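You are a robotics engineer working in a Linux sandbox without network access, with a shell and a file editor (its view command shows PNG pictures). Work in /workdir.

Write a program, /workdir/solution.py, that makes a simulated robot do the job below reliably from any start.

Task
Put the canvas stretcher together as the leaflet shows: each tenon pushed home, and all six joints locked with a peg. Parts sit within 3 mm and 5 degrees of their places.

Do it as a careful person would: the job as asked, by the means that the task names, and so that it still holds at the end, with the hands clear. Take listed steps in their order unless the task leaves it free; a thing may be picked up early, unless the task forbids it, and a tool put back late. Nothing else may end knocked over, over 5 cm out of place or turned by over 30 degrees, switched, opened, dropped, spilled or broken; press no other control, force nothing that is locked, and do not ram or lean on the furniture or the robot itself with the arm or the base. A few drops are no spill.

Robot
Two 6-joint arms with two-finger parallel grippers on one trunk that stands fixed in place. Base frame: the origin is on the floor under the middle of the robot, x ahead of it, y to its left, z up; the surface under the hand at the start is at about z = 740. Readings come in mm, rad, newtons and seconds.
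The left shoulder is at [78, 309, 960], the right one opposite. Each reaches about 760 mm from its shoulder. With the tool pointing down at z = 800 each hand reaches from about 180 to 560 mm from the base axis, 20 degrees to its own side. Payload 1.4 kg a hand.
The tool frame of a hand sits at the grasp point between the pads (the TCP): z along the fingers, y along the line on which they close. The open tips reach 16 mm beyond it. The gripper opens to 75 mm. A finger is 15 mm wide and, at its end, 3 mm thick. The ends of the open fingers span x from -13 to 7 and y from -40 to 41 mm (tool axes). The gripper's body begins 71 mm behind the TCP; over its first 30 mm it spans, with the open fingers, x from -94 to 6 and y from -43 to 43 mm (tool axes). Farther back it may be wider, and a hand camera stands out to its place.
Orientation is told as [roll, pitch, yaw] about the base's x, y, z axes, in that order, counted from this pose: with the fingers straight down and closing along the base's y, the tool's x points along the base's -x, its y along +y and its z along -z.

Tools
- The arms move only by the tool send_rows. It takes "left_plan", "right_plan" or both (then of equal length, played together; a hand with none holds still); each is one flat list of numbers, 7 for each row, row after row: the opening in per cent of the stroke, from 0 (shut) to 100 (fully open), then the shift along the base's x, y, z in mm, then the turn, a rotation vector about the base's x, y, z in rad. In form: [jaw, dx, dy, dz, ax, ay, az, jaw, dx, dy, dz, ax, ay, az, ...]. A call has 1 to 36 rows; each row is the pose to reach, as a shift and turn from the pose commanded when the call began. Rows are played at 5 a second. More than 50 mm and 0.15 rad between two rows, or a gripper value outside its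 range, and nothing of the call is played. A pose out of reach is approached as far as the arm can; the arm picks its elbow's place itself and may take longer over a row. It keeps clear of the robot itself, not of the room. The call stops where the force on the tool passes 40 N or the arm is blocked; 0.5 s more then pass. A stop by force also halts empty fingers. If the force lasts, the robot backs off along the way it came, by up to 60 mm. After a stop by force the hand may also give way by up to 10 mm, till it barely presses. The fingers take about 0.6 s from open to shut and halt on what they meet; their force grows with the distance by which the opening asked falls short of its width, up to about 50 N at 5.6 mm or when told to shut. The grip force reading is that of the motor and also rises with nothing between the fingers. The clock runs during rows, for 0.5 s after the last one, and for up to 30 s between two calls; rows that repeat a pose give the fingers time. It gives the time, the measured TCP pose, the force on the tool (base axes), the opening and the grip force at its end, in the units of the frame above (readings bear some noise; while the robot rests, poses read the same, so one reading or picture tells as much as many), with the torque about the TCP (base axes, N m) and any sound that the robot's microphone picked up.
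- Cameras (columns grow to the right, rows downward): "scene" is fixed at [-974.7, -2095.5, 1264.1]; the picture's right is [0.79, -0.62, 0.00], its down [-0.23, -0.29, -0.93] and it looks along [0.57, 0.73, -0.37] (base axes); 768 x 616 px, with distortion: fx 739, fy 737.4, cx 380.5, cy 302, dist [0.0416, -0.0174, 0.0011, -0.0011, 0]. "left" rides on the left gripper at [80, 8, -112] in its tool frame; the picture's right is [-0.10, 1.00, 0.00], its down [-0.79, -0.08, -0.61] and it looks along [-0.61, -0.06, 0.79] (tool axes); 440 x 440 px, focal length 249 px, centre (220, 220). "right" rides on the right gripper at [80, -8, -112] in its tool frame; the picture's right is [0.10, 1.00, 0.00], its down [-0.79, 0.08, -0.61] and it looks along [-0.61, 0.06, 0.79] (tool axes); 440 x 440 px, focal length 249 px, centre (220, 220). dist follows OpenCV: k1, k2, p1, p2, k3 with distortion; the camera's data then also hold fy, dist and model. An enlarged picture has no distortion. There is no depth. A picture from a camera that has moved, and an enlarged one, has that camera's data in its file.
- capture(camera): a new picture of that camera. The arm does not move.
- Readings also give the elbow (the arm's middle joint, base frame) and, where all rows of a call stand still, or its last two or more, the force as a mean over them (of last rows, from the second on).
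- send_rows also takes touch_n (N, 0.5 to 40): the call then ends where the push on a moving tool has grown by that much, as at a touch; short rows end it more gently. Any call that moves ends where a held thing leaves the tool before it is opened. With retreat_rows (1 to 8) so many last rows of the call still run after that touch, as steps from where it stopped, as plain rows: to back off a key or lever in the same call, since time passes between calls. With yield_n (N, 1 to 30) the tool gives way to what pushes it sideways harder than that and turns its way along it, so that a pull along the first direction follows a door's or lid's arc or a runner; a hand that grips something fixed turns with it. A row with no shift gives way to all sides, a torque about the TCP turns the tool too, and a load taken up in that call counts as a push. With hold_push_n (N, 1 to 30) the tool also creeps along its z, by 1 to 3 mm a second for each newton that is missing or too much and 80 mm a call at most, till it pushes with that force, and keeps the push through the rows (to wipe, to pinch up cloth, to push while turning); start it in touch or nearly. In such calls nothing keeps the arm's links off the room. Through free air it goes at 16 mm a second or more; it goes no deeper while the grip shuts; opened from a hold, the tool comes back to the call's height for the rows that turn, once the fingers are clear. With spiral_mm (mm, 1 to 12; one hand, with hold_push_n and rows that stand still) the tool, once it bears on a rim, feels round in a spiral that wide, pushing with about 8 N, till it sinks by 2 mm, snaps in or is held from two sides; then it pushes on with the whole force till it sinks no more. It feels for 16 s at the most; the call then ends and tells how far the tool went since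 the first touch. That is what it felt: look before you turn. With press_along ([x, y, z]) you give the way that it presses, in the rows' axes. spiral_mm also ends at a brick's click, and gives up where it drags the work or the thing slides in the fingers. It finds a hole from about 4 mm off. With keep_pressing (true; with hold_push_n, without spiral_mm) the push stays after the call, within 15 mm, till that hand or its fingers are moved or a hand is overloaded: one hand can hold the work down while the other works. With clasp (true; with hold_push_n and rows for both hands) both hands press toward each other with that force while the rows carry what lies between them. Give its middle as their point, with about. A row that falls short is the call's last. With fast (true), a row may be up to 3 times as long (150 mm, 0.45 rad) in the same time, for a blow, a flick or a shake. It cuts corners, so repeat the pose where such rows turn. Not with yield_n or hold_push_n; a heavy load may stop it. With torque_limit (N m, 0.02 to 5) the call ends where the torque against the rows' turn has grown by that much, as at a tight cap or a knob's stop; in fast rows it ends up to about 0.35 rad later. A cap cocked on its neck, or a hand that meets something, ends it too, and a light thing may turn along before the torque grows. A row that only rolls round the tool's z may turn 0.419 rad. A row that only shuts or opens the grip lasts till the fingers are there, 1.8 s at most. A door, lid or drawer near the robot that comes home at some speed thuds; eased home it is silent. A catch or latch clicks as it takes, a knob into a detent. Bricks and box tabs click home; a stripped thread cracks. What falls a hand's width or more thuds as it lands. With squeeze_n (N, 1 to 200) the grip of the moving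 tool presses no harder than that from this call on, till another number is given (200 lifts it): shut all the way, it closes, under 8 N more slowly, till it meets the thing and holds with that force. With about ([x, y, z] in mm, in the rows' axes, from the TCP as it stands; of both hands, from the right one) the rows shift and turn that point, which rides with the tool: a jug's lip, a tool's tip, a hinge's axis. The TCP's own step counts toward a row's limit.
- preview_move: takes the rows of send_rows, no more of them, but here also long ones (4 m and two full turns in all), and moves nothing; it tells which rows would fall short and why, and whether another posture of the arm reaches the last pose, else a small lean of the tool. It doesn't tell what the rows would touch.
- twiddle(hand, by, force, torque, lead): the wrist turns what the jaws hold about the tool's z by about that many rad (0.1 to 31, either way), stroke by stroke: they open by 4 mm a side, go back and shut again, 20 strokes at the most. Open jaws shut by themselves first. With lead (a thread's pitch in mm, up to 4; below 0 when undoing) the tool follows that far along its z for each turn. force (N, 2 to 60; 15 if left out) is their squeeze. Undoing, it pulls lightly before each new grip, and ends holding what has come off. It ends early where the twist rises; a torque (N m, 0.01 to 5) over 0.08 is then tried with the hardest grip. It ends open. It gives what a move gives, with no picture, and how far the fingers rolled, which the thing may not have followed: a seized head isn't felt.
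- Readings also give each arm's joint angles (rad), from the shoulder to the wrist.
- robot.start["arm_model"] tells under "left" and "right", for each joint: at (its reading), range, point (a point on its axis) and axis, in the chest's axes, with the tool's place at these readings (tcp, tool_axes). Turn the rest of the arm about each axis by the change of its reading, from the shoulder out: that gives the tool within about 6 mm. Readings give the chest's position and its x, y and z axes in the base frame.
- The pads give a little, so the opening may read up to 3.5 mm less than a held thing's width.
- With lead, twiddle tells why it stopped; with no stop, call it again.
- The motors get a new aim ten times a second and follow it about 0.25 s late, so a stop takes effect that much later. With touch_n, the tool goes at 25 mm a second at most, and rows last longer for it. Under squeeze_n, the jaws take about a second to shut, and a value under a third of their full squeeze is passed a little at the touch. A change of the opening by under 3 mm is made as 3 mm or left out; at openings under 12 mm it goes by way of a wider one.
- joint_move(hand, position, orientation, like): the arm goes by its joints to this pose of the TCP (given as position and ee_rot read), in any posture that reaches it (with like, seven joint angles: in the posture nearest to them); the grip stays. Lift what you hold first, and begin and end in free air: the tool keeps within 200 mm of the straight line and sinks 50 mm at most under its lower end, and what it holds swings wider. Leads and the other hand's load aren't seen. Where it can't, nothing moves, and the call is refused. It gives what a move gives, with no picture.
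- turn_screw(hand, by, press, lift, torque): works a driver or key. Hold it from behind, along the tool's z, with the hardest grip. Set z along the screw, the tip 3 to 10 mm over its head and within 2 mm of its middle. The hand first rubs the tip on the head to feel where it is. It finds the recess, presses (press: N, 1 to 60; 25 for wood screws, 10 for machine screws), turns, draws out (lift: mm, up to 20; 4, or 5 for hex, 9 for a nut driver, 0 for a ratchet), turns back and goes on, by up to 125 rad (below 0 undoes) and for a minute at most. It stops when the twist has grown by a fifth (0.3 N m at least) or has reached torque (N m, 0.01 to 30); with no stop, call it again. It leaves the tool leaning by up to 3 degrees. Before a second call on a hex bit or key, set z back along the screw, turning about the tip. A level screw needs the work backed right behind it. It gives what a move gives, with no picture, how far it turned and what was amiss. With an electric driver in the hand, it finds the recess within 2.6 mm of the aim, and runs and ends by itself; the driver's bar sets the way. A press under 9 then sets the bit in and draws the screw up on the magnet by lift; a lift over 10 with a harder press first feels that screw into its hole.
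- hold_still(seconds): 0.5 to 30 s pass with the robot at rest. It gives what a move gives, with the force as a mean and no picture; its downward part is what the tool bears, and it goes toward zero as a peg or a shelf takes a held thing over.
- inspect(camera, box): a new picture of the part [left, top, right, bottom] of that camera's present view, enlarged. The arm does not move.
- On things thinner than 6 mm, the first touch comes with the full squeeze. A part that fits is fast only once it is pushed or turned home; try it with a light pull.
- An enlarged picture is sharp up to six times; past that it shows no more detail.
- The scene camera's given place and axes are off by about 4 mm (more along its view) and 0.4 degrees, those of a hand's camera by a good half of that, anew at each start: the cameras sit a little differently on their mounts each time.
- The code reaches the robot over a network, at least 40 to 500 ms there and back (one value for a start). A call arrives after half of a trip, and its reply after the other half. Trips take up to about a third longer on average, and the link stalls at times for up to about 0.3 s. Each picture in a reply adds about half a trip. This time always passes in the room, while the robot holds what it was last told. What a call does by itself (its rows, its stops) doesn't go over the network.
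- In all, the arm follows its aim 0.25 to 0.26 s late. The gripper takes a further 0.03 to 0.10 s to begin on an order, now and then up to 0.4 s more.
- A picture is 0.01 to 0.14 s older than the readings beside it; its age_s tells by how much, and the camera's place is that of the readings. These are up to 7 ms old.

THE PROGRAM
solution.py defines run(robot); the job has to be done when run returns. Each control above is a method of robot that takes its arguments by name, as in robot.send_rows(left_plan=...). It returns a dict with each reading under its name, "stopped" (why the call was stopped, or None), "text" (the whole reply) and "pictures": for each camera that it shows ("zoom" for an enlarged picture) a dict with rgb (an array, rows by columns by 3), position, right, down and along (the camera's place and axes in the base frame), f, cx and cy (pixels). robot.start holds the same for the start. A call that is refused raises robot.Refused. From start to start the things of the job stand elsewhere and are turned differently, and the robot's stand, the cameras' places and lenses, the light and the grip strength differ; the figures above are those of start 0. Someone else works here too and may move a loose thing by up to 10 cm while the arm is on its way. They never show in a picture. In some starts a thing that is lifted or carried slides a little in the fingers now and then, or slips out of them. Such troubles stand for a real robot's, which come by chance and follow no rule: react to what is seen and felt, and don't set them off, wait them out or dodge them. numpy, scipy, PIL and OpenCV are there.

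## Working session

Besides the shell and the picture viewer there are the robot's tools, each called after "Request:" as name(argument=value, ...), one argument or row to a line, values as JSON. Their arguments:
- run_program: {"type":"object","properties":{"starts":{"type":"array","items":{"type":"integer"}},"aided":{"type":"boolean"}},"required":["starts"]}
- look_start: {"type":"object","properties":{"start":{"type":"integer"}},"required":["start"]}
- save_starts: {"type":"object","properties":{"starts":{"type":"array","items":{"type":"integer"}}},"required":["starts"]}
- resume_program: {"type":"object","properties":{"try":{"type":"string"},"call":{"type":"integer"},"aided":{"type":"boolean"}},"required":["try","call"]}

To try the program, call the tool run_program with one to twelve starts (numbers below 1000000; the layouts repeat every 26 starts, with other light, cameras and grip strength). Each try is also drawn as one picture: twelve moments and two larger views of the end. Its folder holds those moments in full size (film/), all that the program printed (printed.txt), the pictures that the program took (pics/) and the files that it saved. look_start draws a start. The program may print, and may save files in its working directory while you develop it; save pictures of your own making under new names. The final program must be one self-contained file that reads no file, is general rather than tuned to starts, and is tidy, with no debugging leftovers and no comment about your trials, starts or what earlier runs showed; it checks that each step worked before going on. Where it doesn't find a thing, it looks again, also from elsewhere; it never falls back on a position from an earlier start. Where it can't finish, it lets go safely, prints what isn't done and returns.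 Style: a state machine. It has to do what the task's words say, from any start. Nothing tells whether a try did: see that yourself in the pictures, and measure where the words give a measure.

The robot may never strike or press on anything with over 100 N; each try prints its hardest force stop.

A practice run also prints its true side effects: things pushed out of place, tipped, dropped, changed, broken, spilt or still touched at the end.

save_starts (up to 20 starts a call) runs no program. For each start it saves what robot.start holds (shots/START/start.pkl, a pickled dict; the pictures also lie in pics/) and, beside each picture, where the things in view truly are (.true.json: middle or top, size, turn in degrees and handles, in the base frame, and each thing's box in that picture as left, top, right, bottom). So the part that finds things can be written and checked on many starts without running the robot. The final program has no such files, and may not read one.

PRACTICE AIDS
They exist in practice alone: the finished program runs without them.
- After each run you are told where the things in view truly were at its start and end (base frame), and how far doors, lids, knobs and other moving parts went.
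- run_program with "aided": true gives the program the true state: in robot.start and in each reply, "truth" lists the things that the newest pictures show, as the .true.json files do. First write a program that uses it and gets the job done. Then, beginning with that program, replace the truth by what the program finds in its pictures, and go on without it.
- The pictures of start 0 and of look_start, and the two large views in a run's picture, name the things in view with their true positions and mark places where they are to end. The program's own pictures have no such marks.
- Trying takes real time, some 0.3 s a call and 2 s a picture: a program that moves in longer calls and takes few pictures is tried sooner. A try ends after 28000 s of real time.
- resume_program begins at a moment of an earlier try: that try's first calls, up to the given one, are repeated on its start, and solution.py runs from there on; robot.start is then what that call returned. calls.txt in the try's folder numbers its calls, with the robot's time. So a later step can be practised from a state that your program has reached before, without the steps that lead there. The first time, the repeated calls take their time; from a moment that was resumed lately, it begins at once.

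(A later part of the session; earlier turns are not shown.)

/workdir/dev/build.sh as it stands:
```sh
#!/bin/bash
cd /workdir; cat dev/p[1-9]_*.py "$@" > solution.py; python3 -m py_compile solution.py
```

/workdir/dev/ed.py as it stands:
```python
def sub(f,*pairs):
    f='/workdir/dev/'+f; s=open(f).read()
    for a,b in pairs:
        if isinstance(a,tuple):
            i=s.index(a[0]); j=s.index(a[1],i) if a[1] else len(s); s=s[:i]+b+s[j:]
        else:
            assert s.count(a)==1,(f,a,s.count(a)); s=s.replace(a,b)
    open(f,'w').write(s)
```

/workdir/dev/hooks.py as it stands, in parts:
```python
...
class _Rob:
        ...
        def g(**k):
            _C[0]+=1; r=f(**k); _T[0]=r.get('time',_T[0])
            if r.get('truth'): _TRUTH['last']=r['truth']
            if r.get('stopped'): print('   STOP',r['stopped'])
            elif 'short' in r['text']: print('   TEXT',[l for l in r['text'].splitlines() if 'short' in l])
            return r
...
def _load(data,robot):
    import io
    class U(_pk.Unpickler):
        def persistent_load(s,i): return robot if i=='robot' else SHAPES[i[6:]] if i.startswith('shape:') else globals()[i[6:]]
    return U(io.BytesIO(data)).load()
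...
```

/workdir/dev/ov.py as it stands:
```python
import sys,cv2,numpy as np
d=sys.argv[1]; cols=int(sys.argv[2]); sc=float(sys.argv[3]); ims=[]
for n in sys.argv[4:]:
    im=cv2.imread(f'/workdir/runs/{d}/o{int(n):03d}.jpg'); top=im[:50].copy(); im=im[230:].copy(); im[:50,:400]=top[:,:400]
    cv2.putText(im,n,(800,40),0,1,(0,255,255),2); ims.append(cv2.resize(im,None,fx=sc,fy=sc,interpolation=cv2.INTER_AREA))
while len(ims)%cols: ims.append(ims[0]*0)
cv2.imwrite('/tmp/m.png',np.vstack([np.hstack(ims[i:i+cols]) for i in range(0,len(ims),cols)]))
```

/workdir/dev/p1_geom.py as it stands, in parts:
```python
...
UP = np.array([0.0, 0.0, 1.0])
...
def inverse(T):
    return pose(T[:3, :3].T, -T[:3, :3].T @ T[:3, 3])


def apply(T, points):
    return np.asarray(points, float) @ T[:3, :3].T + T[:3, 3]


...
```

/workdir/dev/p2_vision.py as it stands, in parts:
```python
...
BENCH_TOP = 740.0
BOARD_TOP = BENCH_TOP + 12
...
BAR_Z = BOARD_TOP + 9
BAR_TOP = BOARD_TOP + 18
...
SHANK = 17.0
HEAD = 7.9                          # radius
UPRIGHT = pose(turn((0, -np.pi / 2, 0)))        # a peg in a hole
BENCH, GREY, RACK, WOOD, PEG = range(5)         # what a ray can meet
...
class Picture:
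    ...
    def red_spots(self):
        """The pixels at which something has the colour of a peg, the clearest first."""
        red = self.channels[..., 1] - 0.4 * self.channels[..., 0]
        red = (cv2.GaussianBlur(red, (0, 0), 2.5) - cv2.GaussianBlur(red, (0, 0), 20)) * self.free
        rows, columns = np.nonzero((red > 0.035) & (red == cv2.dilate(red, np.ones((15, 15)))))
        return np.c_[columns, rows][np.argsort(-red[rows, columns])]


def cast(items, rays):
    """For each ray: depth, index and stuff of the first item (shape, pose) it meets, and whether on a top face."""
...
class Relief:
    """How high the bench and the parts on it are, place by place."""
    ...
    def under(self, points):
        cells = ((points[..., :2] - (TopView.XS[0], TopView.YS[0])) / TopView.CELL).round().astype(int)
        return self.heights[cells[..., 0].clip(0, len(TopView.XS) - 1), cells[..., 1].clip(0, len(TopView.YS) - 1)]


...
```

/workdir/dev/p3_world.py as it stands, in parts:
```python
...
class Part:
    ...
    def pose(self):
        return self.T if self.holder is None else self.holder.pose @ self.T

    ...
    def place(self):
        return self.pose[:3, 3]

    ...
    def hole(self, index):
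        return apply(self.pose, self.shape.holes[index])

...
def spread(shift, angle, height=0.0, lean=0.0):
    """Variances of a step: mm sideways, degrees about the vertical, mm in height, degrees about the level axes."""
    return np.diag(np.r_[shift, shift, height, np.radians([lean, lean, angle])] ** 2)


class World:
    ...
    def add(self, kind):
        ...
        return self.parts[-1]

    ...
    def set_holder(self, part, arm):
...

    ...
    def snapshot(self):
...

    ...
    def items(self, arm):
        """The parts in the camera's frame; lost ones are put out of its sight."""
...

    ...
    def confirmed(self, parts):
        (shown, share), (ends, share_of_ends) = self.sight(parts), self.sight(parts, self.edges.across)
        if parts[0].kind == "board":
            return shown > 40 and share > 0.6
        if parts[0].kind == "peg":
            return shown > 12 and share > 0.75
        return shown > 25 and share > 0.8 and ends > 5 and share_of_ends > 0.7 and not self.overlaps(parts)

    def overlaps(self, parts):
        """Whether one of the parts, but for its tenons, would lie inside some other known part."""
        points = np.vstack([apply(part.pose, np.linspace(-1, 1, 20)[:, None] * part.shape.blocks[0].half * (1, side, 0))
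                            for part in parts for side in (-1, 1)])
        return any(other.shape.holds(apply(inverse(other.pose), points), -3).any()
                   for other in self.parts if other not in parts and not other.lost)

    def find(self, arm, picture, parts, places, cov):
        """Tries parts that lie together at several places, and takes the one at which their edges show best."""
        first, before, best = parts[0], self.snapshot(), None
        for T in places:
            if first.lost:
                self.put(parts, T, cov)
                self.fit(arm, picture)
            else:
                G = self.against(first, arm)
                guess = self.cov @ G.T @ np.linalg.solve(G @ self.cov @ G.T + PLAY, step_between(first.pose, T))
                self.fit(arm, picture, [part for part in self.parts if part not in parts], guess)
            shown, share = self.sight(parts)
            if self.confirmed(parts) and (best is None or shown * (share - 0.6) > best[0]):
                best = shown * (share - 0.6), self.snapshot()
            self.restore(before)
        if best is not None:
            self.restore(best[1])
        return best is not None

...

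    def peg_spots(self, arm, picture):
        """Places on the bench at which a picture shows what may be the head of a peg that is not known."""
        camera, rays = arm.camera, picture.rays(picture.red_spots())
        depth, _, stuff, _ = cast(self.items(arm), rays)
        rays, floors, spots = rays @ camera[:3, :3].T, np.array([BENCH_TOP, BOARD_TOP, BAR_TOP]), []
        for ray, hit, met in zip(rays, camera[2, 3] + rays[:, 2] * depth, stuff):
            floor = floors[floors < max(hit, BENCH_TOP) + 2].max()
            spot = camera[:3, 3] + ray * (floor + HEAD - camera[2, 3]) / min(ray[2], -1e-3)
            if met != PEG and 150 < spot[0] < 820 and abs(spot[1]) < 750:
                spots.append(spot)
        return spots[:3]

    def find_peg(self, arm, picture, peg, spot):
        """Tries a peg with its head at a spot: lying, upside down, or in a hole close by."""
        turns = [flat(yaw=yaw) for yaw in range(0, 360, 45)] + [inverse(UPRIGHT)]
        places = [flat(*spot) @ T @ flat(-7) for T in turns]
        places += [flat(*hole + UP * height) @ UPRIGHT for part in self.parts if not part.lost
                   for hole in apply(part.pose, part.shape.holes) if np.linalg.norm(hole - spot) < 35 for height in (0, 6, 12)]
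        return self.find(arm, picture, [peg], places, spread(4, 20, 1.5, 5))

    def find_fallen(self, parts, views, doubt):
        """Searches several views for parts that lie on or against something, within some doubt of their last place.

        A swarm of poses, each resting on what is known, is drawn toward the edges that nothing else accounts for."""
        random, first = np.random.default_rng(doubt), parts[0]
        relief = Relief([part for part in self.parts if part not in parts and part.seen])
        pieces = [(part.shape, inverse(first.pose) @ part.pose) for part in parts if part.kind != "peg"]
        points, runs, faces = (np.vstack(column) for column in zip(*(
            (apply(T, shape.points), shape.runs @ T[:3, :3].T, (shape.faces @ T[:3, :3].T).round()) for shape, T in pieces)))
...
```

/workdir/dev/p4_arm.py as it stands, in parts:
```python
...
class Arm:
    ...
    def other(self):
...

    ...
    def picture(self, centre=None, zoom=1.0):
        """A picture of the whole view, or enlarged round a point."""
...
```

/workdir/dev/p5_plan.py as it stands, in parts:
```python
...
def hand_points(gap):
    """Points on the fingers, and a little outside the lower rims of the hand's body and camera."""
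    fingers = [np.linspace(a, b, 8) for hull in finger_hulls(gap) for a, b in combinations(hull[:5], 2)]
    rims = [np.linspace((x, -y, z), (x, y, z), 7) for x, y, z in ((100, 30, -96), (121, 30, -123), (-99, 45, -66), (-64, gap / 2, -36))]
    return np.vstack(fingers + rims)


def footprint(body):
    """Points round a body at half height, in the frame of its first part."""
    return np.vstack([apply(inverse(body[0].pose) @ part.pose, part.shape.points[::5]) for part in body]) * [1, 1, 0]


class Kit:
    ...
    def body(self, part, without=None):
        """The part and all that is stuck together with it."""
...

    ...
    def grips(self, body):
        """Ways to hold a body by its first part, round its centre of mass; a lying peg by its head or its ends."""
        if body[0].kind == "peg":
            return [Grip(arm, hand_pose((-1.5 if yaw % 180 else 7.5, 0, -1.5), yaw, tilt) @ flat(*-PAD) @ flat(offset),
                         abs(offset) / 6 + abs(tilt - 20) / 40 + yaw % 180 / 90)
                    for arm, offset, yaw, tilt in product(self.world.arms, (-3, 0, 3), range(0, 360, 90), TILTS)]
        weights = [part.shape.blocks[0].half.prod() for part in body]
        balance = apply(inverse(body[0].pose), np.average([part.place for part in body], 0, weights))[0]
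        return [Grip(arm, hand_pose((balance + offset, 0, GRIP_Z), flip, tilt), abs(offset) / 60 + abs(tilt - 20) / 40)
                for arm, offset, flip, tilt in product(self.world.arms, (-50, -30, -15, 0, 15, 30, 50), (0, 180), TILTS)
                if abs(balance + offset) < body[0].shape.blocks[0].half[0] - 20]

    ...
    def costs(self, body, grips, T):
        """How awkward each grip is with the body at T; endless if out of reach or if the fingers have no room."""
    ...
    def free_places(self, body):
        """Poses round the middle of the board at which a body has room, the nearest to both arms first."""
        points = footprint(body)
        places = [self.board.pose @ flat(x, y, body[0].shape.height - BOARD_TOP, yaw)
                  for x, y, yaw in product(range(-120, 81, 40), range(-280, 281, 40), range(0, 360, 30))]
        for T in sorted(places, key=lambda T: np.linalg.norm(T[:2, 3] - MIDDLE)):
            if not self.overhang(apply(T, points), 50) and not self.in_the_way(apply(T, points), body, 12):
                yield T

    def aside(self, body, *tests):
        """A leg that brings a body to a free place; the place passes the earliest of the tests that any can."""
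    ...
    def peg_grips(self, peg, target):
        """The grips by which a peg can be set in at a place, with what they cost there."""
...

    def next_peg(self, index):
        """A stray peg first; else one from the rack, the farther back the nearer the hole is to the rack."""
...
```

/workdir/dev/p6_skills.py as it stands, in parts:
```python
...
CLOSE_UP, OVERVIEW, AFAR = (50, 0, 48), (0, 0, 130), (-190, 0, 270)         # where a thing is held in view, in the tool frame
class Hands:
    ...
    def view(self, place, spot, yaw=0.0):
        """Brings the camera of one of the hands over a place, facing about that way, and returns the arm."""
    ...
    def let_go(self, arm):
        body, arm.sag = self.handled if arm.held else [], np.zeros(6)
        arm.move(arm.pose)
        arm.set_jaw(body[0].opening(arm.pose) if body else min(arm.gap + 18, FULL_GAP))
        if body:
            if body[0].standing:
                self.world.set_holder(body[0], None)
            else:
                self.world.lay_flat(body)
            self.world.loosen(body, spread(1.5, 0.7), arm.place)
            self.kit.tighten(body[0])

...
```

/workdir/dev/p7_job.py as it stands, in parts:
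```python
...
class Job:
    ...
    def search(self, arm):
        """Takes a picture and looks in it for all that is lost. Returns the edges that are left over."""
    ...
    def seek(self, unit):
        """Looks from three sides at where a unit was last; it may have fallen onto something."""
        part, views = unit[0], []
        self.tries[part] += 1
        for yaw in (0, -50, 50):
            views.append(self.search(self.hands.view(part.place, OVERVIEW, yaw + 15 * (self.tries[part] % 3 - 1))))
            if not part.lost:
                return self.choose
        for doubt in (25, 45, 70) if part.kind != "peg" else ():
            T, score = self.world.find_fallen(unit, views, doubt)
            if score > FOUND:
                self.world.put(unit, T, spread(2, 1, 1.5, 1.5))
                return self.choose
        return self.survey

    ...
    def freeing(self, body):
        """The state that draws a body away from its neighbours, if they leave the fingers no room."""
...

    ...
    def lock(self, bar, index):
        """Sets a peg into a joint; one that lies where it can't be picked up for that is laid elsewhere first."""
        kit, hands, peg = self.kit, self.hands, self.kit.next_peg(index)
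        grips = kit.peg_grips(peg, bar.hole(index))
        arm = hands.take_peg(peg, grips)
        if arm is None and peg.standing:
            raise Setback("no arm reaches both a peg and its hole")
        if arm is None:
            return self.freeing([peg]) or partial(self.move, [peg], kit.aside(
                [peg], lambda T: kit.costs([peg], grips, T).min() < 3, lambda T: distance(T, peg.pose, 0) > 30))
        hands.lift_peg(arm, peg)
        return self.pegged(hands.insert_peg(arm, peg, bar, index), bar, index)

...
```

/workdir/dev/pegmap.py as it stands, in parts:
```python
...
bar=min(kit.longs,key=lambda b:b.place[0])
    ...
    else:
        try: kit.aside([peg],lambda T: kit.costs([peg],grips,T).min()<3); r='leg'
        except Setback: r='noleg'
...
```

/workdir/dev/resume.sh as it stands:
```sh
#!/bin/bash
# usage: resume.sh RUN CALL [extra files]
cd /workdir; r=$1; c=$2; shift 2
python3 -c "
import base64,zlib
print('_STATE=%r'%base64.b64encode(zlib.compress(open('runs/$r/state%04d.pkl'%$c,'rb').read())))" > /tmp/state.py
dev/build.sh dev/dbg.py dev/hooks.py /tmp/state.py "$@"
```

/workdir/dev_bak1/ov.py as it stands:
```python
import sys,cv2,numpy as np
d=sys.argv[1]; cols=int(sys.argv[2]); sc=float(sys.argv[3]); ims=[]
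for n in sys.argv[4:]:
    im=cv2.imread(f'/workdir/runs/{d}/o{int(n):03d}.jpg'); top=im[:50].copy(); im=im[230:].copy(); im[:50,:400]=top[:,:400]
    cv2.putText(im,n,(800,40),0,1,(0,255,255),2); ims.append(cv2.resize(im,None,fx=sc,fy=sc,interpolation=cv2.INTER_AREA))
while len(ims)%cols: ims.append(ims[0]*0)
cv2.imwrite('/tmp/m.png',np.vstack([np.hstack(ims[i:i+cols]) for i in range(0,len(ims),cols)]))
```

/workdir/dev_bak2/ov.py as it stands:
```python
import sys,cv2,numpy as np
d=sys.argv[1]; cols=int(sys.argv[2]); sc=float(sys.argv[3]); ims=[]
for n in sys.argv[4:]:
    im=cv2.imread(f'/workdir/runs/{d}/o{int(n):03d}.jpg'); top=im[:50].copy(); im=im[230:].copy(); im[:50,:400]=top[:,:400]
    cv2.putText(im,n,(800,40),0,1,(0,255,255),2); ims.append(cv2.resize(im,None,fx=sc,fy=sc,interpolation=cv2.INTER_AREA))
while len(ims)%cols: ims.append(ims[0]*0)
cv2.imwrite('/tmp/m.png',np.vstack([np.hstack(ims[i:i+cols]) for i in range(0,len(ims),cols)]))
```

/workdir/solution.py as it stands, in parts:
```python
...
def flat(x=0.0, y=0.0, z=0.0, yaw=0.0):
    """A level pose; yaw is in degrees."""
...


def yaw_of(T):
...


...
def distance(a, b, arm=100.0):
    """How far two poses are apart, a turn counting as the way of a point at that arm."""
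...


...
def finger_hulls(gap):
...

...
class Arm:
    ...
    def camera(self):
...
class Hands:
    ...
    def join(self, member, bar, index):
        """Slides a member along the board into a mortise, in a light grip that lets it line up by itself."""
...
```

```bash
cd /workdir; awk '/== call 275 /,/== call 414 /' runs/032_start3/log.txt | grep -v choose | sed -E 's/<_tk2|<_sk|<_c//g' | cut -c1-175 | head -90
```

```text
== call 275 t 533 recover
== call 275 t 533 seek p11+0[525.0 -158.2 759.9 | 0.0 0.0 9.5]
  115 R search<seek 
     found p11 [523.3 -171.2 760.0 | 0.0 -7.8 178.4] 41 0.98
X  seek p11 [523.3 -171.2 760.0 | 0.0 -7.8 178.4] ([510.4, -170.4, 767.0], -100.0, 180)
== call 278 t 536 lock L1[431.9 -3.3 761.0 | -0.0 0.0 -89.9] 2
== call 278 t 536 drag p11+0[523.3 -171.2 760.0 | 0.0 -7.8 178.4] [-11.63 -10.99   0.  ]
  116 R rake<drag p11:20/0.18(5/0.1)
  117 R rake<drag p11:23/0.27(7/0.5)
== call 286 t 557 seek p11+0[518.1 -177.4 759.9 | 0.0 0.0 178.4]
  118 R search<seek 
     found p11 [516.7 -171.9 765.9 | -26.3 89.5 -21.7] 41 1.00
X  seek p11 [516.7 -171.9 765.9 | -26.3 89.5 -21.7] ([509.0, -171.5, 767.0], -121.0, 180)
== call 289 t 561 topple p11+0[516.7 -171.9 765.9 | -26.3 89.5 -21.7]
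  119 R rake<topple 
  120 R rake<topple 
== call 297 t 580 seek p11+0[485.7 -185.2 759.9 | -0.0 0.0 -1.7]
  121 R search<seek 
     found p11 [495.6 -182.9 760.4 | -0.2 1.0 27.3] 53 0.94
X  seek p11 [495.6 -182.9 760.4 | -0.2 1.0 27.3] ([488.1, -182.1, 760.0], -63.0, 90)
== call 300 t 584 lock L1[431.7 -3.2 761.0 | 0.0 0.0 -90.0] 2
== call 300 t 584 move p11+0[495.6 -182.9 760.4 | -0.2 1.0 27.3] right hold [1.7 0.0 10.2 | 180.0 22.0 180.0] -> [478.1 -210.7 759.9 | 0.0 -0.0 -89.6]
     take p11 right [1.7 0.0 10.2 | 180.0 22.0 180.0]
  122 R take<carry p11:22/1.00(7/1.0)
  123 R take p11:19/1.00(6/1.0)
  124 R take p11:19/0.91(7/0.8)
  125 R take<carry p11:8/1.00(3/1.0)
     gap 14.5 in hand [1.9 1.1 11.9 | -179.2 22.3 -179.3]
  126 R check_hold<carry<move p11:8/0.97(3/1.0)
  127 R check_hold<carry<move p11:8/1.00(3/1.0)
  128 R set_down<move p11:8/0.94(3/0.9)
  129 R set_down<move 
== call 319 t 618 lock L1[431.3 -3.5 761.0 | 0.0 0.0 -90.0] 2
== call 319 t 618 move p11+0[480.9 -211.7 759.9 | 0.0 -0.0 -90.3] right hold [13.3 -0.0 10.2 | 180.0 22.0 -0.0] -> [478.3 -211.1 759.9 | 0.0 -0.0 -89.5]
     take p11 right [13.3 -0.0 10.2 | 180.0 22.0 -0.0]
  130 R take<carry p11:19/0.72(6/0.3)
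  131 R take p11:18/1.00(7/1.0)
  132 R take p11:16/1.00(6/1.0)
  133 R take<carry 
     gap 14.5 in hand [12.7 -1.3 10.9 | -179.9 22.2 -0.4]
  134 R check_hold<carry<move 
  135 R check_hold<carry<move 
  136 R set_down<move 
  137 R set_down<move 
== call 339 t 655 lock L1[431.8 -3.0 761.0 | 0.0 0.0 -90.0] 2
== call 339 t 655 move p11+0[478.8 -211.5 759.9 | 0.0 -0.0 -90.2] right hold [13.3 -0.0 10.2 | 180.0 22.0 -0.0] -> [477.8 -210.5 759.9 | 0.0 -0.0 -89.7]
     take p11 right [13.3 -0.0 10.2 | 180.0 22.0 -0.0]
  138 R take<carry p11:19/1.00(7/1.0)
  139 R take p11:17/1.00(6/1.0)
  140 R take br5:8/0.75(3/0.4) p11:15/0.98(5/1.0)
  141 R take<carry 
     gap 14.5 in hand [13.3 -0.5 10.9 | -179.8 22.0 0.5]
  142 R check_hold<carry<move 
  143 R check_hold<carry<move 
  144 R set_down<move 
  145 R set_down<move 
== call 358 t 683 lock L1[431.8 -2.7 761.0 | 0.0 0.0 -90.0] 2
     take p11 right [16.7 0.0 10.9 | 180.0 -38.0 180.0]
   SORTED OUT, lost: []
  146 R take<take_peg p11:20/1.00(4/1.0)
  147 R take p11:24/1.00(5/1.0)
  148 R take p11:23/1.00(5/1.0)
  149 R take p11:22/1.00(5/1.0)
  150 R take p11:20/1.00(4/1.0)
  151 R take p11:19/1.00(4/1.0)
        servo failed [ -7.27   3.89 -23.14] [-1.   -0.46  1.44] sag [0. 0. 0.]
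Setback: the hand does not get to the peg
== call 371 t 712 recover
== call 372 t 714 lock L1[430.1 -8.4 761.0 | 0.0 0.0 -90.1] 2
== call 372 t 714 move p11+0[482.6 -216.9 759.9 | -0.0 0.0 -89.4] right hold [13.3 -0.0 10.2 | 180.0 22.0 -0.0] -> [476.8 -210.6 759.9 | 0.0 -0.0 -89.8]
     take p11 right [13.3 -0.0 10.2 | 180.0 22.0 -0.0]
  152 R take<carry br5:19/0.88(5/0.6) p11:8/0.00(3/0.0)
  153 R take 
   SORTED OUT, lost: ['p11']
  154 R take 
Setback: the peg is not where it was
== call 379 t 732 recover
== call 380 t 733 seek p11+0[482.5 -213.7 759.9 | -0.0 0.0 -89.4]
  155 R search<seek 
     found p11 [543.0 -209.4 759.1 | -0.2 -0.2 -88.5] 51 1.00
X  seek p11 [543.0 -209.4 759.1 | -0.2 -0.2 -88.5] ([536.7, -206.6, 760.0], -179.0, 90)
== call 383 t 739 lock L1[430.7 -4.6 761.0 | 0.0 0.0 -90.1] 2
     take p11 right [16.7 0.0 10.9 | 180.0 -38.0 180.0]
  156 R take<take_peg L1:60/0.78(14/1.0) p11:16/1.00(3/1.0)
  157 R take p11:16/1.00(3/1.0)
  158 R take p11:17/1.00(4/1.0)
  159 R take p11:18/1.00(4/1.0)
  160 R take p11:19/1.00(4/1.0)
        servo failed [-5.73  1.71 -3.99] [ 0.26  2.04 -0.2 ] sag [0. 0. 0.]
  161 R take p11:18/1.00(4/1.0)
```

```bash
cd /workdir; awk '/== call 383 /,0' runs/032_start3/log.txt | grep "==\|servo\|STOP\|Setb\|take p" | grep -v choose | cut -c1-175 | head -30; python3 dev/ov.py 032_start3 4 0.42 115 116 122 124 127 129 146 148 151 156 160 161
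```

```text
== call 383 t 739 lock L1[430.7 -4.6 761.0 | 0.0 0.0 -90.1] 2
     take p11 right [16.7 0.0 10.9 | 180.0 -38.0 180.0]
  157 R take p11:16/1.00(3/1.0)
  158 R take p11:17/1.00(4/1.0)
  159 R take p11:18/1.00(4/1.0)
  160 R take p11:19/1.00(4/1.0)
        servo failed [-5.73  1.71 -3.99] [ 0.26  2.04 -0.2 ] sag [0. 0. 0.]
  161 R take p11:18/1.00(4/1.0)
  162 R take p11:17/1.00(3/1.0)
  163 R take p11:17/1.00(3/1.0)
        servo failed [-10.02   1.75 -28.26] [-1.29 -0.04  0.36] sag [0. 0. 0.]
Setback: the hand does not get to the peg
== call 401 t 779 recover
== call 402 t 781 lock L1[429.9 -5.6 761.0 | 0.0 0.0 -90.5] 2
     take p11 right [16.7 0.0 10.9 | 180.0 -38.0 180.0]
  166 R take p11:17/1.00(3/1.0)
  168 R take p11:17/1.00(3/1.0)
  169 R take p11:18/1.00(4/1.0)
        servo failed [-8.67  2.85 -1.93] [ 0.49  2.47 -0.14] sag [0. 0. 0.]
   STOP stopped in row 3 (right hand): the force on the tool passed its limit at 41 N (the readings are from after the stop); the commanded pose is now the measured one
Setback: stopped in row 3 (right hand): the force on the tool passed its limit at 41 N (the readings are from after the stop); the commanded pose is now the measured one
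== call 413 t 800 recover
== call 414 t 801 lock L1[430.0 -4.6 761.0 | 0.0 0.0 -90.6] 2
     take p10 right [19.5 0.0 7.0 | 180.0 -62.0 180.0]
  171 R take p10:17/1.00(5/1.0)
  172 R take p10:17/1.00(6/1.0)
  173 R take p10:18/1.00(6/1.0)
Setback: forced drop
== call 427 t 828 recover
== call 427 t 828 seek p10+0[631.2 -328.1 759.9 | 0.0 0.0 -52.0]
```

View /tmp/m.png

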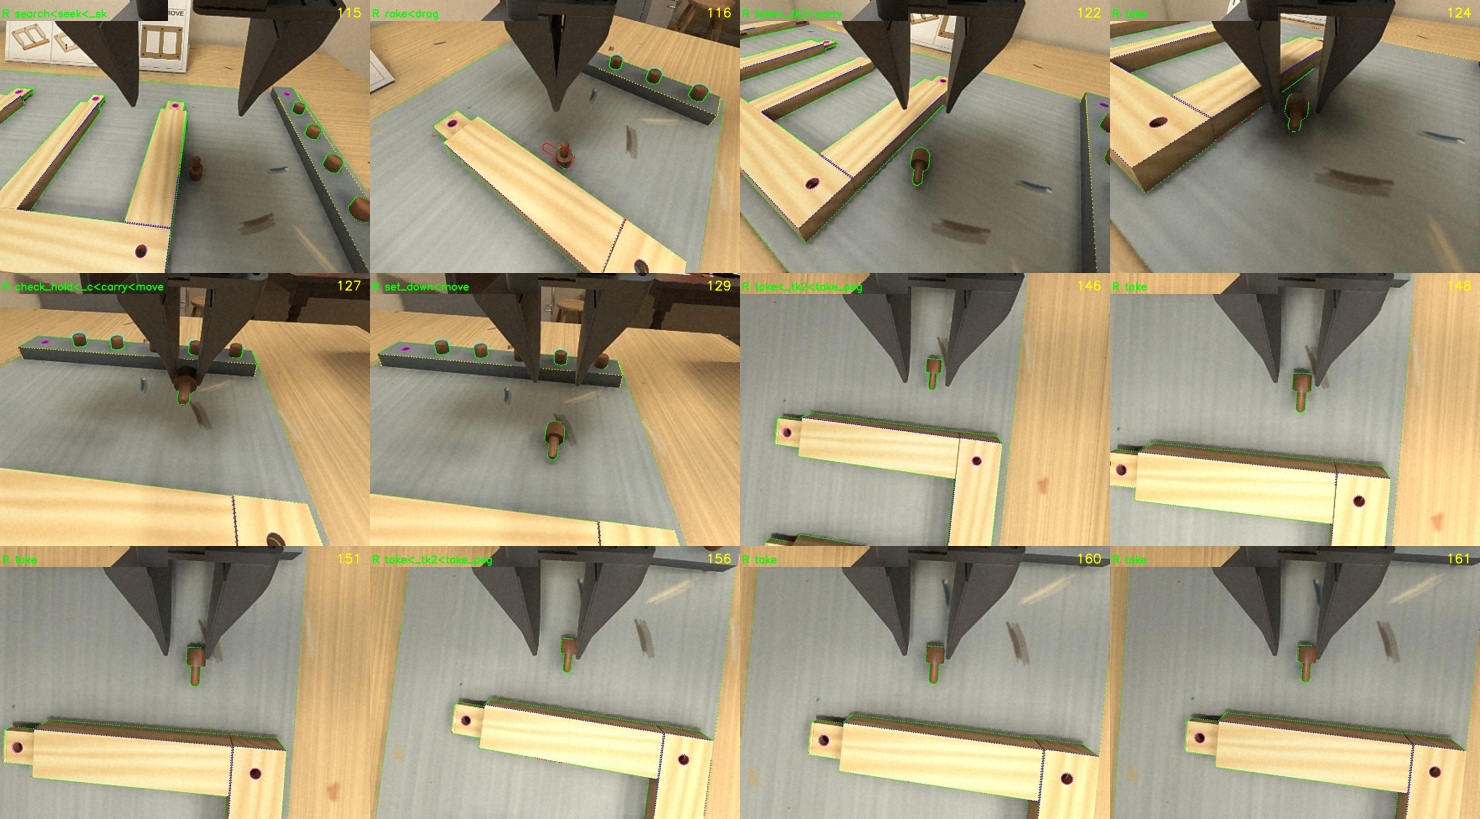

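```bash
cd /workdir; python3 - <<'E'
import sys; sys.path.insert(0,'dev')
from ed import sub
sub('p5_plan.py',(('    """Points on the fingers, and','def footprint'),'''    """Points on the fingers, and a little outside the hand's body and camera."""
    fingers = [np.linspace(a, b, 8) for hull in finger_hulls(gap) for a, b in combinations(hull[:5], 2)]
    rims = [(x, 47, -62) for x in range(-103, -60, 10)] + [(-103, 47, z) for z in (-75, -90, -105)]
    rims += [(-64, gap / 2 + 8, z) for z in (-36, -50)] + [(x, 30, -96 - 1.3 * (x - 100)) for x in (80, 90, 100, 110, 121)]
    return np.vstack(fingers + [np.linspace((x, -y, z), (x, y, z), 9) for x, y, z in rims])


'''))
sub('p3_world.py',('''            if self.confirmed(parts) and (best is None or shown * (share - 0.6) > best[0]):
                best = shown * (share - 0.6), self.snapshot()
''','''            score = shown * (share - 0.6) - 40 * abs(first.pose[2, 0] - T[2, 0])
            if self.confirmed(parts) and (best is None or score > best[0]):
                best = score, self.snapshot()
'''))
sub('p7_job.py',('''        kit, hands, peg = self.kit, self.hands, self.kit.next_peg(index)
''','''        def handy(T):
            return all(kit.costs([peg], grips, T @ flat(x, y, 0, y)).min() < 3 for x, y in product((-6, 6), repeat=2))

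        kit, hands, peg = self.kit, self.hands, self.kit.next_peg(index)
'''),('''            return self.freeing([peg]) or partial(self.move, [peg], kit.aside(
                [peg], lambda T: kit.costs([peg], grips, T).min() < 3, lambda T: distance(T, peg.pose, 0) > 30))
''','''            return self.freeing([peg]) or partial(
                self.move, [peg], kit.aside([peg], handy, lambda T: distance(T, peg.pose, 0) > 30))
'''))
E
dev/build.sh dev/dbg.py dev/hooks.py; cat > /tmp/an.py <<'E'
import sys,os,builtins,time
sys.path.insert(0,'/workdir'); os.chdir('/tmp')
import solution as S
from solution import *
print=builtins.print
class R: start={}; Refused=Exception
for st in ('0261','0774'):
  job,*_=S._load(open('/workdir/runs/030_start3/state%s.pkl'%st,'rb').read(),R())
  kit,world=job.kit,job.world
  peg=kit.body(kit.board)[-1]; bar=min(kit.longs,key=lambda b:b.place[0])
  for i in range(3):
    peg.T=flat(500,-220,760)
    grips=kit.peg_grips(peg,bar.hole(i)); print(st,i,[(g.arm.side,round(g.cost,2)) for g in grips[6::7]])
    t=time.time(); ok=[]
    for T in kit.free_places([peg]):
        if all(kit.costs([peg], grips, T @ flat(x, y, 0, y)).min() < 3 for x, y in product((-6, 6), repeat=2)):
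            c=kit.costs([peg],grips,T); ok.append('%d,%d,%d%s'%(*T[:2,3],yaw_of(T),grips[c.argmin()].arm.side[0]))
    print(len(ok),' '.join(ok[:22]),'%.1fs'%(time.time()-t))
E
python3 /tmp/an.py
```

```text
0261 0 [('right', np.float64(1.9)), ('left', np.float64(1.9))]
0  0.8s
0261 1 [('right', np.float64(1.9)), ('left', np.float64(1.9))]
0  0.8s
0261 2 [('right', np.float64(1.9)), ('left', np.float64(1.9))]
0  0.8s
0774 0 [('right', np.float64(1.9)), ('left', np.float64(1.9))]
28 476,189,90l 516,189,90l 436,189,60l 436,189,90l 476,229,90l 516,229,90l 436,229,90l 476,269,90l 516,269,90l 436,269,90l 436,269,120l 476,309,90l 476,309,120l 476,309,-89l 516,309,120l 436,309,90l 436,309,120l 556,310,120l 475,349,90l 475,349,120l 475,349,-89l 515,349,120l 1.1s
0774 1 [('right', np.float64(1.9)), ('left', np.float64(1.9))]
28 476,189,90l 516,189,90l 436,189,60l 436,189,90l 476,229,90l 516,229,90l 436,229,90l 476,269,90l 516,269,90l 436,269,90l 436,269,120l 476,309,90l 476,309,120l 476,309,-89l 516,309,120l 436,309,90l 436,309,120l 556,310,120l 475,349,90l 475,349,120l 475,349,-89l 515,349,120l 1.1s
0774 2 [('right', np.float64(1.9)), ('left', np.float64(1.9))]
28 476,189,90l 516,189,90l 436,189,60l 436,189,90l 476,229,90l 516,229,90l 436,229,90l 476,269,90l 516,269,90l 436,269,90l 436,269,120l 476,309,90l 476,309,120l 476,309,-89l 516,309,120l 436,309,90l 436,309,120l 556,310,120l 475,349,90l 475,349,120l 475,349,-89l 515,349,120l 1.0s
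```

```bash
cd /workdir; python3 - <<'E'
import sys; sys.path.insert(0,'dev')
from ed import sub
sub('p5_plan.py',('''        """Poses round the middle of the board at which a body has room, the nearest to both arms first."""
''','''        """Poses on the board at which a body has room, the nearest to both arms first. A peg may also lie on a bar."""
'''),('''        for T in sorted(places, key''','''        if body[0].kind == "peg":
            places += [bar.pose @ flat(x, 0, 9 + HEAD, yaw) @ flat(-7) for bar in self.longs + self.members[:2]
                       for x, yaw in product(range(-60, 61, 30), range(0, 360, 30))]
        for T in sorted(places, key'''))
sub('p6_skills.py',('''            if body[0].standing:
                self.world.set_holder(body[0], None)''','''            if body[0].kind == "peg":
                self.world.set_holder(body[0], None)'''))
E
dev/build.sh dev/dbg.py dev/hooks.py; sed -i 's/range(3):/(2,):/; s/< 3 for/< 3.5 for/; s/%d,%d,%d%s.%(\*T\[:2,3\]/%d,%d,%d,%d%s'"'"'%(*T[:3,3]/; s/ok\[:22\]/ok[:40]/' /tmp/an.py; python3 /tmp/an.py
```

```text
0261 2 [('right', np.float64(1.9)), ('left', np.float64(1.9))]
32 437,0,777,-149l 437,-7,777,150r 437,22,777,150r 437,29,777,-149l 437,-30,777,-149l 427,2,777,-59r 427,-9,777,60l 427,20,777,60l 437,-37,777,150r 427,-27,777,-59r 427,50,777,60l 437,59,777,-149l 427,-57,777,-59r 437,-67,777,150r 434,-69,777,120r 471,119,777,90l 501,119,777,90l 472,-126,777,-89r 502,-126,777,-89r 531,119,777,90l 474,132,777,-119l 504,132,777,-119l 532,-125,777,-89r 475,-139,777,120r 505,-139,777,120r 494,315,777,90l 497,316,777,120l 527,317,777,120l 557,317,777,120l 494,329,777,-89l 587,317,777,120l 617,317,777,120l 1.4s
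0774 2 [('right', np.float64(1.9)), ('left', np.float64(1.9))]
59 436,0,777,148r 436,7,777,-151l 435,-22,777,-151l 436,30,777,148r 435,-29,777,148r 426,-2,777,58l 426,10,777,-61r 436,37,777,-151l 426,-19,777,-61r 427,27,777,58l 427,40,777,-61r 435,-52,777,-151l 425,-49,777,-61r 434,-59,777,148r 431,56,777,88l 427,57,777,58l 437,67,777,-151l 435,69,777,-121l 469,-119,777,-91r 499,-119,777,-91r 473,125,777,89l 503,125,777,89l 529,-120,777,-91r 472,-132,777,118r 502,-132,777,118r 533,124,777,89l 476,138,777,-120l 506,138,777,-120l 559,-120,777,-91r 476,189,759,90l 516,189,759,90l 436,189,759,60l 436,189,759,90l 476,229,759,90l 516,229,759,90l 436,229,759,60l 436,229,759,90l 476,269,759,90l 516,269,759,90l 436,269,759,90l 1.9s
```

```bash
cd /workdir; python3 - <<'E'
import sys; sys.path.insert(0,'dev')
from ed import sub
sub('p5_plan.py',('for bar in self.longs + self.members[:2]\n','for bar in self.members[:2]\n'),('A peg may also lie on a bar.','A peg may lie on a short bar.'))
sub('p7_job.py',('.min() < 3 for x','.min() < 3.5 for x'))
sub('pegmap.py',('kit.aside([peg],lambda T: kit.costs([peg],grips,T).min()<3)','kit.aside([peg],lambda T: all(kit.costs([peg], grips, T @ flat(x, y, 0, y)).min() < 3.5 for x, y in product((-6, 6), repeat=2)))'))
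E
dev/build.sh dev/dbg.py dev/hooks.py; timeout 550 python3 dev/pegmap.py 0261 100; dev/resume.sh 030_start3 261 dev/x7.py
```

```text
Counter({'leg': 81, 'direct': 15, 'nogrip': 4}) 48.6775860786438
```

Request:
resume_program(
  try="030_start3",
  call=261,
  aided=true,
)

```text
start 3: the program ran to its end; ended at 675 s after 84 calls; force stops 0; side effects: none; picture: runs/033_start3/film.png
truly, at the start (base frame, mm): long stretcher bar middle [440.0, 63.0, 761.0], turned -91.0 degrees; long stretcher bar middle [559.0, 316.0, 761.0], turned 179.0 degrees; short stretcher bar middle [551.0, -164.0, 761.0], turned -91.0 degrees; short stretcher bar middle [549.0, -249.0, 761.0], turned -91.0 degrees; narrow cross brace middle [561.0, 406.0, 761.0], turned -91.0 degrees; locking peg middle [423.0, -327.0, 768.0], turned -91.0 degrees; locking peg middle [473.0, -328.0, 768.0], turned -91.0 degrees; locking peg middle [523.0, -329.0, 768.0], turned -91.0 degrees; locking peg middle [573.0, -330.0, 768.0], turned -91.0 degrees; locking peg middle [623.0, -330.0, 768.0], turned -91.0 degrees; locking peg middle [673.0, -331.0, 768.0], turned -91.0 degrees
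truly, at the end (base frame, mm): long stretcher bar middle [428.0, -9.0, 761.0], turned -91.0 degrees; long stretcher bar middle [559.0, 316.0, 761.0], turned 179.0 degrees; short stretcher bar middle [531.0, 119.0, 761.0], turned 89.0 degrees; short stretcher bar middle [526.0, -141.0, 761.0], turned -91.0 degrees; narrow cross brace middle [528.0, -12.0, 761.0], turned -91.0 degrees; locking peg middle [423.0, -327.0, 768.0], turned -91.0 degrees; locking peg middle [473.0, -328.0, 768.0], turned -91.0 degrees; locking peg middle [523.0, -329.0, 768.0], turned -91.0 degrees; locking peg middle [573.0, -330.0, 768.0], turned -91.0 degrees; locking peg middle [623.0, -330.0, 768.0], turned -91.0 degrees; locking peg middle [552.0, -184.0, 768.0], turned -91.0 degrees; stretcher work board middle [555.0, 61.0, 755.0], turned -91.0 degrees
275 X drop p11 [525.9 -156.9 825.3 ^ 1.3 0.3] gap 0.0
275 Setback: forced drop
279 X  seek p11 [568.6 -175.4 760.6 | -0.7 3.1 -4.2] ([553.6, -175.0, 768.0], -91.0, 0)
281 Setback: the peg is not where it was
291 X  seek p11 LOST ([553.8, -174.8, 768.0], -91.0, 0)
311 Setback: the peg is not where it was
318 X  seek p11 [566.9 -183.4 759.9 | -0.1 -3.3 -50.7] ([553.9, -175.5, 768.0], -91.0, 0)
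322 Setback: the peg is not where it was
330 X  seek p11 [565.5 -182.1 761.5 | -0.1 -2.2 -48.9] ([553.6, -175.8, 768.0], -91.0, 0)
334 Setback: the peg is not where it was
344 X  seek p11 [555.5 -12.0 759.8 | 0.5 -1.1 -1.0] ([553.5, -176.2, 768.0], -91.0, 0)
344 Setback: no room to shift the peg
344 Setback: no room to shift the peg
344 Setback: no room to shift the peg
345 Not done: 6 joints have no peg pressed home, and 3 of them are not kno
```

```bash
cd /workdir; ls -t runs | head -3; grep -v choose runs/033_start3/log.txt | sed -E 's/<_tk2|<_sk|<_c//g' | cut -c1-150 | sed -n 9,60p; python3 dev/ov.py 033_start3 3 0.5 115 116 117 118 119 120
```

```text
033_start3
032_start3
031_start3
X drop p11 [525.9 -156.9 825.3 ^ 1.3 0.3] gap 0.0
Setback: forced drop
== call 275 t 534 recover
== call 275 t 534 seek p11+0[525.9 -156.9 759.9 | 0.0 0.0 14.1]
  115 R search<seek 
     found p11 [568.6 -175.4 760.6 | -0.7 3.1 -4.2] 34 0.93
X  seek p11 [568.6 -175.4 760.6 | -0.7 3.1 -4.2] ([553.6, -175.0, 768.0], -91.0, 0)
== call 279 t 537 lock L1[432.0 -3.2 761.0 | -0.0 0.0 -89.9] 2
== call 279 t 537 move p11+0[568.6 -175.4 760.6 | -0.7 3.1 -4.2] right hold [1.7 0.0 10.2 | 180.0 22.0 180.0] -> [476.7 -139.4 777.9 | 0.0 0.0 120.4]
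     take p11 right [1.7 0.0 10.2 | 180.0 22.0 180.0]
   SORTED OUT, lost: ['p11']
  116 R take<carry 
Setback: the peg is not where it was
== call 281 t 545 recover
== call 281 t 545 seek p11+0[568.7 -175.2 760.6 | -0.7 3.1 -4.2]
  117 R search<seek 
  118 R search<seek 
  119 R search<seek 
X  seek p11 LOST ([553.8, -174.8, 768.0], -91.0, 0)
== call 291 t 563 survey
  120 R search<survey<sv 
  121 R search<survey<sv 
     found p11 [566.5 -174.7 760.3 | -0.5 -0.4 8.2] 35 0.82
  122 R search<survey<sv p11:18/0.06(7/0.0)
  123 L search<survey<sv 
  124 L search<survey<sv p11:9/0.11(2/0.0)
  125 L search<survey<sv 
== call 306 t 595 lock L1[432.0 -3.0 761.0 | -0.0 0.0 -89.9] 2
== call 306 t 595 move p11+0[566.8 -174.6 760.0 | -0.5 -1.5 8.1] right hold [3.0 0.0 10.7 | 180.0 16.0 180.0] -> [473.4 -125.8 777.9 | -0.0 -0.0 -89.9
     take p11 right [3.0 0.0 10.7 | 180.0 16.0 180.0]
   SORTED OUT, lost: []
  126 R take<carry p11:23/0.57(7/0.7)
   SORTED OUT, lost: ['p11']
  127 R take 
Setback: the peg is not where it was
== call 311 t 610 recover
== call 312 t 612 seek p11+0[566.1 -173.8 760.2 | -0.3 -2.3 8.2]
  128 R search<seek 
  129 R search<seek 
     found p11 [566.9 -183.4 759.9 | -0.1 -3.3 -50.7] 41 0.84
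X  seek p11 [566.9 -183.4 759.9 | -0.1 -3.3 -50.7] ([553.9, -175.5, 768.0], -91.0, 0)
== call 318 t 619 lock L1[432.0 -3.7 761.0 | -0.0 0.0 -89.9] 2
== call 318 t 619 move p11+0[566.9 -183.4 759.9 | -0.1 -3.3 -50.7] right hold [3.0 0.0 10.7 | 180.0 16.0 180.0] -> [473.3 -126.4 777.9 | -0.0 -0.0 -89
     take p11 right [3.0 0.0 10.7 | 180.0 16.0 180.0]
   SORTED OUT, lost: []
  130 R take<carry p11:23/0.60(7/0.7)
   SORTED OUT, lost: ['p11']
  131 R take 
Setback: the peg is not where it was
== call 322 t 628 recover
== call 323 t 630 seek p11+0[564.3 -179.7 760.4 | 0.2 -3.2 -50.6]
  132 R search<seek 
```

View /tmp/m.png

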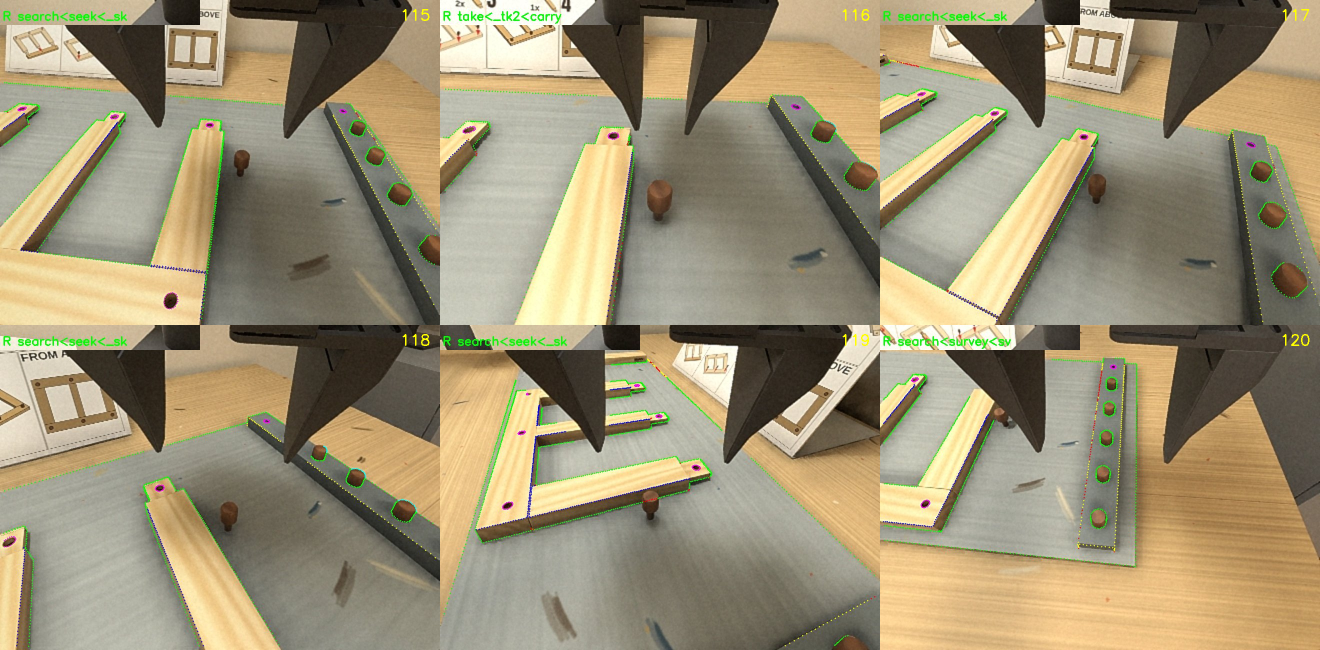

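```bash
cd /workdir; python3 - <<'E'
import sys; sys.path.insert(0,'dev')
from ed import sub
sub('p3_world.py',(('    def peg_spots(','    def find_fallen('),'''    def peg_spots(self, arm, picture):
        """Places just over the bench toward which a picture shows what may be the head of a peg that is not known."""
        camera, rays = arm.camera, picture.rays(picture.red_spots())
        rays = rays[cast(self.items(arm), rays)[2] != PEG] @ camera[:3, :3].T
        spots = camera[:3, 3] + rays * (BAR_Z - camera[2, 3]) / np.minimum(rays[:, 2:], -1e-3)
        return [spot for spot in spots if 150 < spot[0] < 820 and abs(spot[1]) < 750][:3]

    def find_peg(self, arm, picture, peg, spot):
        """Tries a peg with its head in line with a spot: lying, standing on either end, or in a hole."""
        known = [part for part in self.parts if not part.lost]
        relief, ray = Relief(known), spot - arm.camera[:3, 3]
        stances = [(flat(yaw=yaw), HEAD) for yaw in range(0, 360, 45)] + [(inverse(UPRIGHT), 7), (UPRIGHT, SHANK + 7)]
        places = [flat(*hole + UP * height) @ UPRIGHT for part in known for hole in apply(part.pose, part.shape.holes)
                  if np.linalg.norm(np.cross(hole + 10 * UP - spot, ray)) < 18 * np.linalg.norm(ray) for height in (0, 6, 12)]
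        for (T, height), floor in product(stances, (BENCH_TOP, BOARD_TOP, BAR_TOP)):
            head = spot + ray * (floor + height - spot[2]) / ray[2]
            if abs(relief.under(head) - floor) < 7:
                places.append(flat(*head) @ T @ flat(-7))
        return self.find(arm, picture, [peg], places, spread(4, 20, 1.5, 5))

'''),
('return shown > 12 and share > 0.75\n','return shown > 18 and share > 0.75 and not self.overlaps(parts)\n'),
(('        points = np.vstack([apply(part.pose, np.linspace(-1, 1, 20)','        return any(other.shape'),'''        points = np.vstack([apply(part.pose, middle + np.linspace(-half, half, 20) * (1, side, 0))
                            for part in parts for _, middle, half in part.shape.blocks[:1] for side in (-1, 1)])
'''),('but for its tenons,','but for a tenon or a shank,'))
sub('p7_job.py',('''        for yaw in (0, -50, 50):
            views.append(self.search(self.hands.view(part.place, OVERVIEW, yaw + 15 * (self.tries[part] % 3 - 1))))
''','''        change = self.tries[part] % 3 - 1
        for yaw in (0, -50, 50):
            views.append(self.search(self.hands.view(part.place, np.add(OVERVIEW, (25 * change, 0, 0)), yaw + 15 * change)))
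'''))
E
dev/resume.sh 030_start3 261 dev/x7.py; python3 dev/lint.py | head -2
```

```text
undefined {'_tweak'}
used once ['persistent_load', 'persistent_id', '__getattr__']
```

Request:
resume_program(
  try="030_start3",
  call=261,
  aided=true,
)

```text
start 3: the program ran to its end; ended at 1760 s after 668 calls; force stops 0; side effects: none; picture: runs/034_start3/film.png
truly, at the start (base frame, mm): long stretcher bar middle [440.0, 63.0, 761.0], turned -91.0 degrees; long stretcher bar middle [559.0, 316.0, 761.0], turned 179.0 degrees; short stretcher bar middle [551.0, -164.0, 761.0], turned -91.0 degrees; short stretcher bar middle [549.0, -249.0, 761.0], turned -91.0 degrees; narrow cross brace middle [561.0, 406.0, 761.0], turned -91.0 degrees; locking peg middle [423.0, -327.0, 768.0], turned -91.0 degrees; locking peg middle [473.0, -328.0, 768.0], turned -91.0 degrees; locking peg middle [523.0, -329.0, 768.0], turned -91.0 degrees; locking peg middle [573.0, -330.0, 768.0], turned -91.0 degrees; locking peg middle [623.0, -330.0, 768.0], turned -91.0 degrees; locking peg middle [673.0, -331.0, 768.0], turned -91.0 degrees
truly, at the end (base frame, mm): long stretcher bar middle [625.0, -21.0, 761.0], turned 86.0 degrees; long stretcher bar middle [424.0, -11.0, 761.0], turned -94.0 degrees; short stretcher bar middle [516.0, -146.0, 761.0], turned -93.0 degrees; short stretcher bar middle [533.0, 114.0, 761.0], turned 87.0 degrees; narrow cross brace middle [524.0, -16.0, 761.0], turned 87.0 degrees; locking peg middle [614.0, -151.0, 768.0], turned -37.0 degrees; locking peg middle [622.0, -21.0, 768.0], turned -82.0 degrees; locking peg middle [418.0, -141.0, 768.0], turned -85.0 degrees; locking peg middle [631.0, 108.0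, 768.0], turned -172.0 degrees; stretcher work board middle [555.0, 61.0, 755.0], turned -91.0 degrees
275 X drop p11 [525.4 -157.0 826.9 ^ 1.2 0.2] gap 0.0
275 Setback: forced drop
278 X  seek p11 [487.9 -170.6 760.9 | -0.0 0.7 0.3] ([480.4, -168.9, 760.0], -91.0, 90)
300 Setback: the peg is not where it was
304 X  seek p11 [459.4 -126.5 777.0 | -0.1 -1.3 -92.1] ([454.5, -123.0, 778.0], -3.0, 90)
354 X drop p8 [480.5 -87.3 818.4 ^ 0.7 0.0] gap 0.0
354 Setback: forced drop
357 X  seek p8 [478.4 -129.2 777.6 | -1.2 -0.7 176.9] ([474.1, -127.9, 778.0], -94.0, 90)
422 X drop p6 [432.6 -319.4 811.4 ^ -0.2 0.2] gap 0.0
422 Setback: forced drop
425 X  seek p6 [427.7 -321.1 775.5 ^ -0.5 0.0] ([423.1, -317.9, 768.0], -91.0, 0)
440 X drop p6 [509.3 -100.2 833.1 ^ -0.4 -0.4] gap 0.0
440 Setback: forced drop
443 X  seek p6 [576.6 -61.4 758.0 | -1.0 1.9 -81.5] ([571.1, -62.4, 760.0], 6.0, 90)
456 X  seek p6 [545.2 -51.6 759.4 | 0.4 -1.8 -118.4] ([541.7, -50.1, 760.0], -28.0, 90)
703 Setback: the brace does not go into its mortise
772 X drop p10 [542.6 -193.6 824.7 ^ 1.5 0.4] gap 0.0
772 Setback: forced drop
775 X  seek p10 [568.6 -221.8 769.5 ^ -1.5 0.7] ([562.2, -222.7, 768.0], -91.0, 0)
786 X drop p10 [569.7 -223.6 806.5 ^ -0.6 0.2] gap 0.0
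786 Setback: forced drop
790 X  seek p10 [566.4 -223.1 769.5 ^ -0.4 -0.1] ([559.9, -224.1, 768.0], -91.0, 0)
929 Done: all six joints are closed and locked.
```

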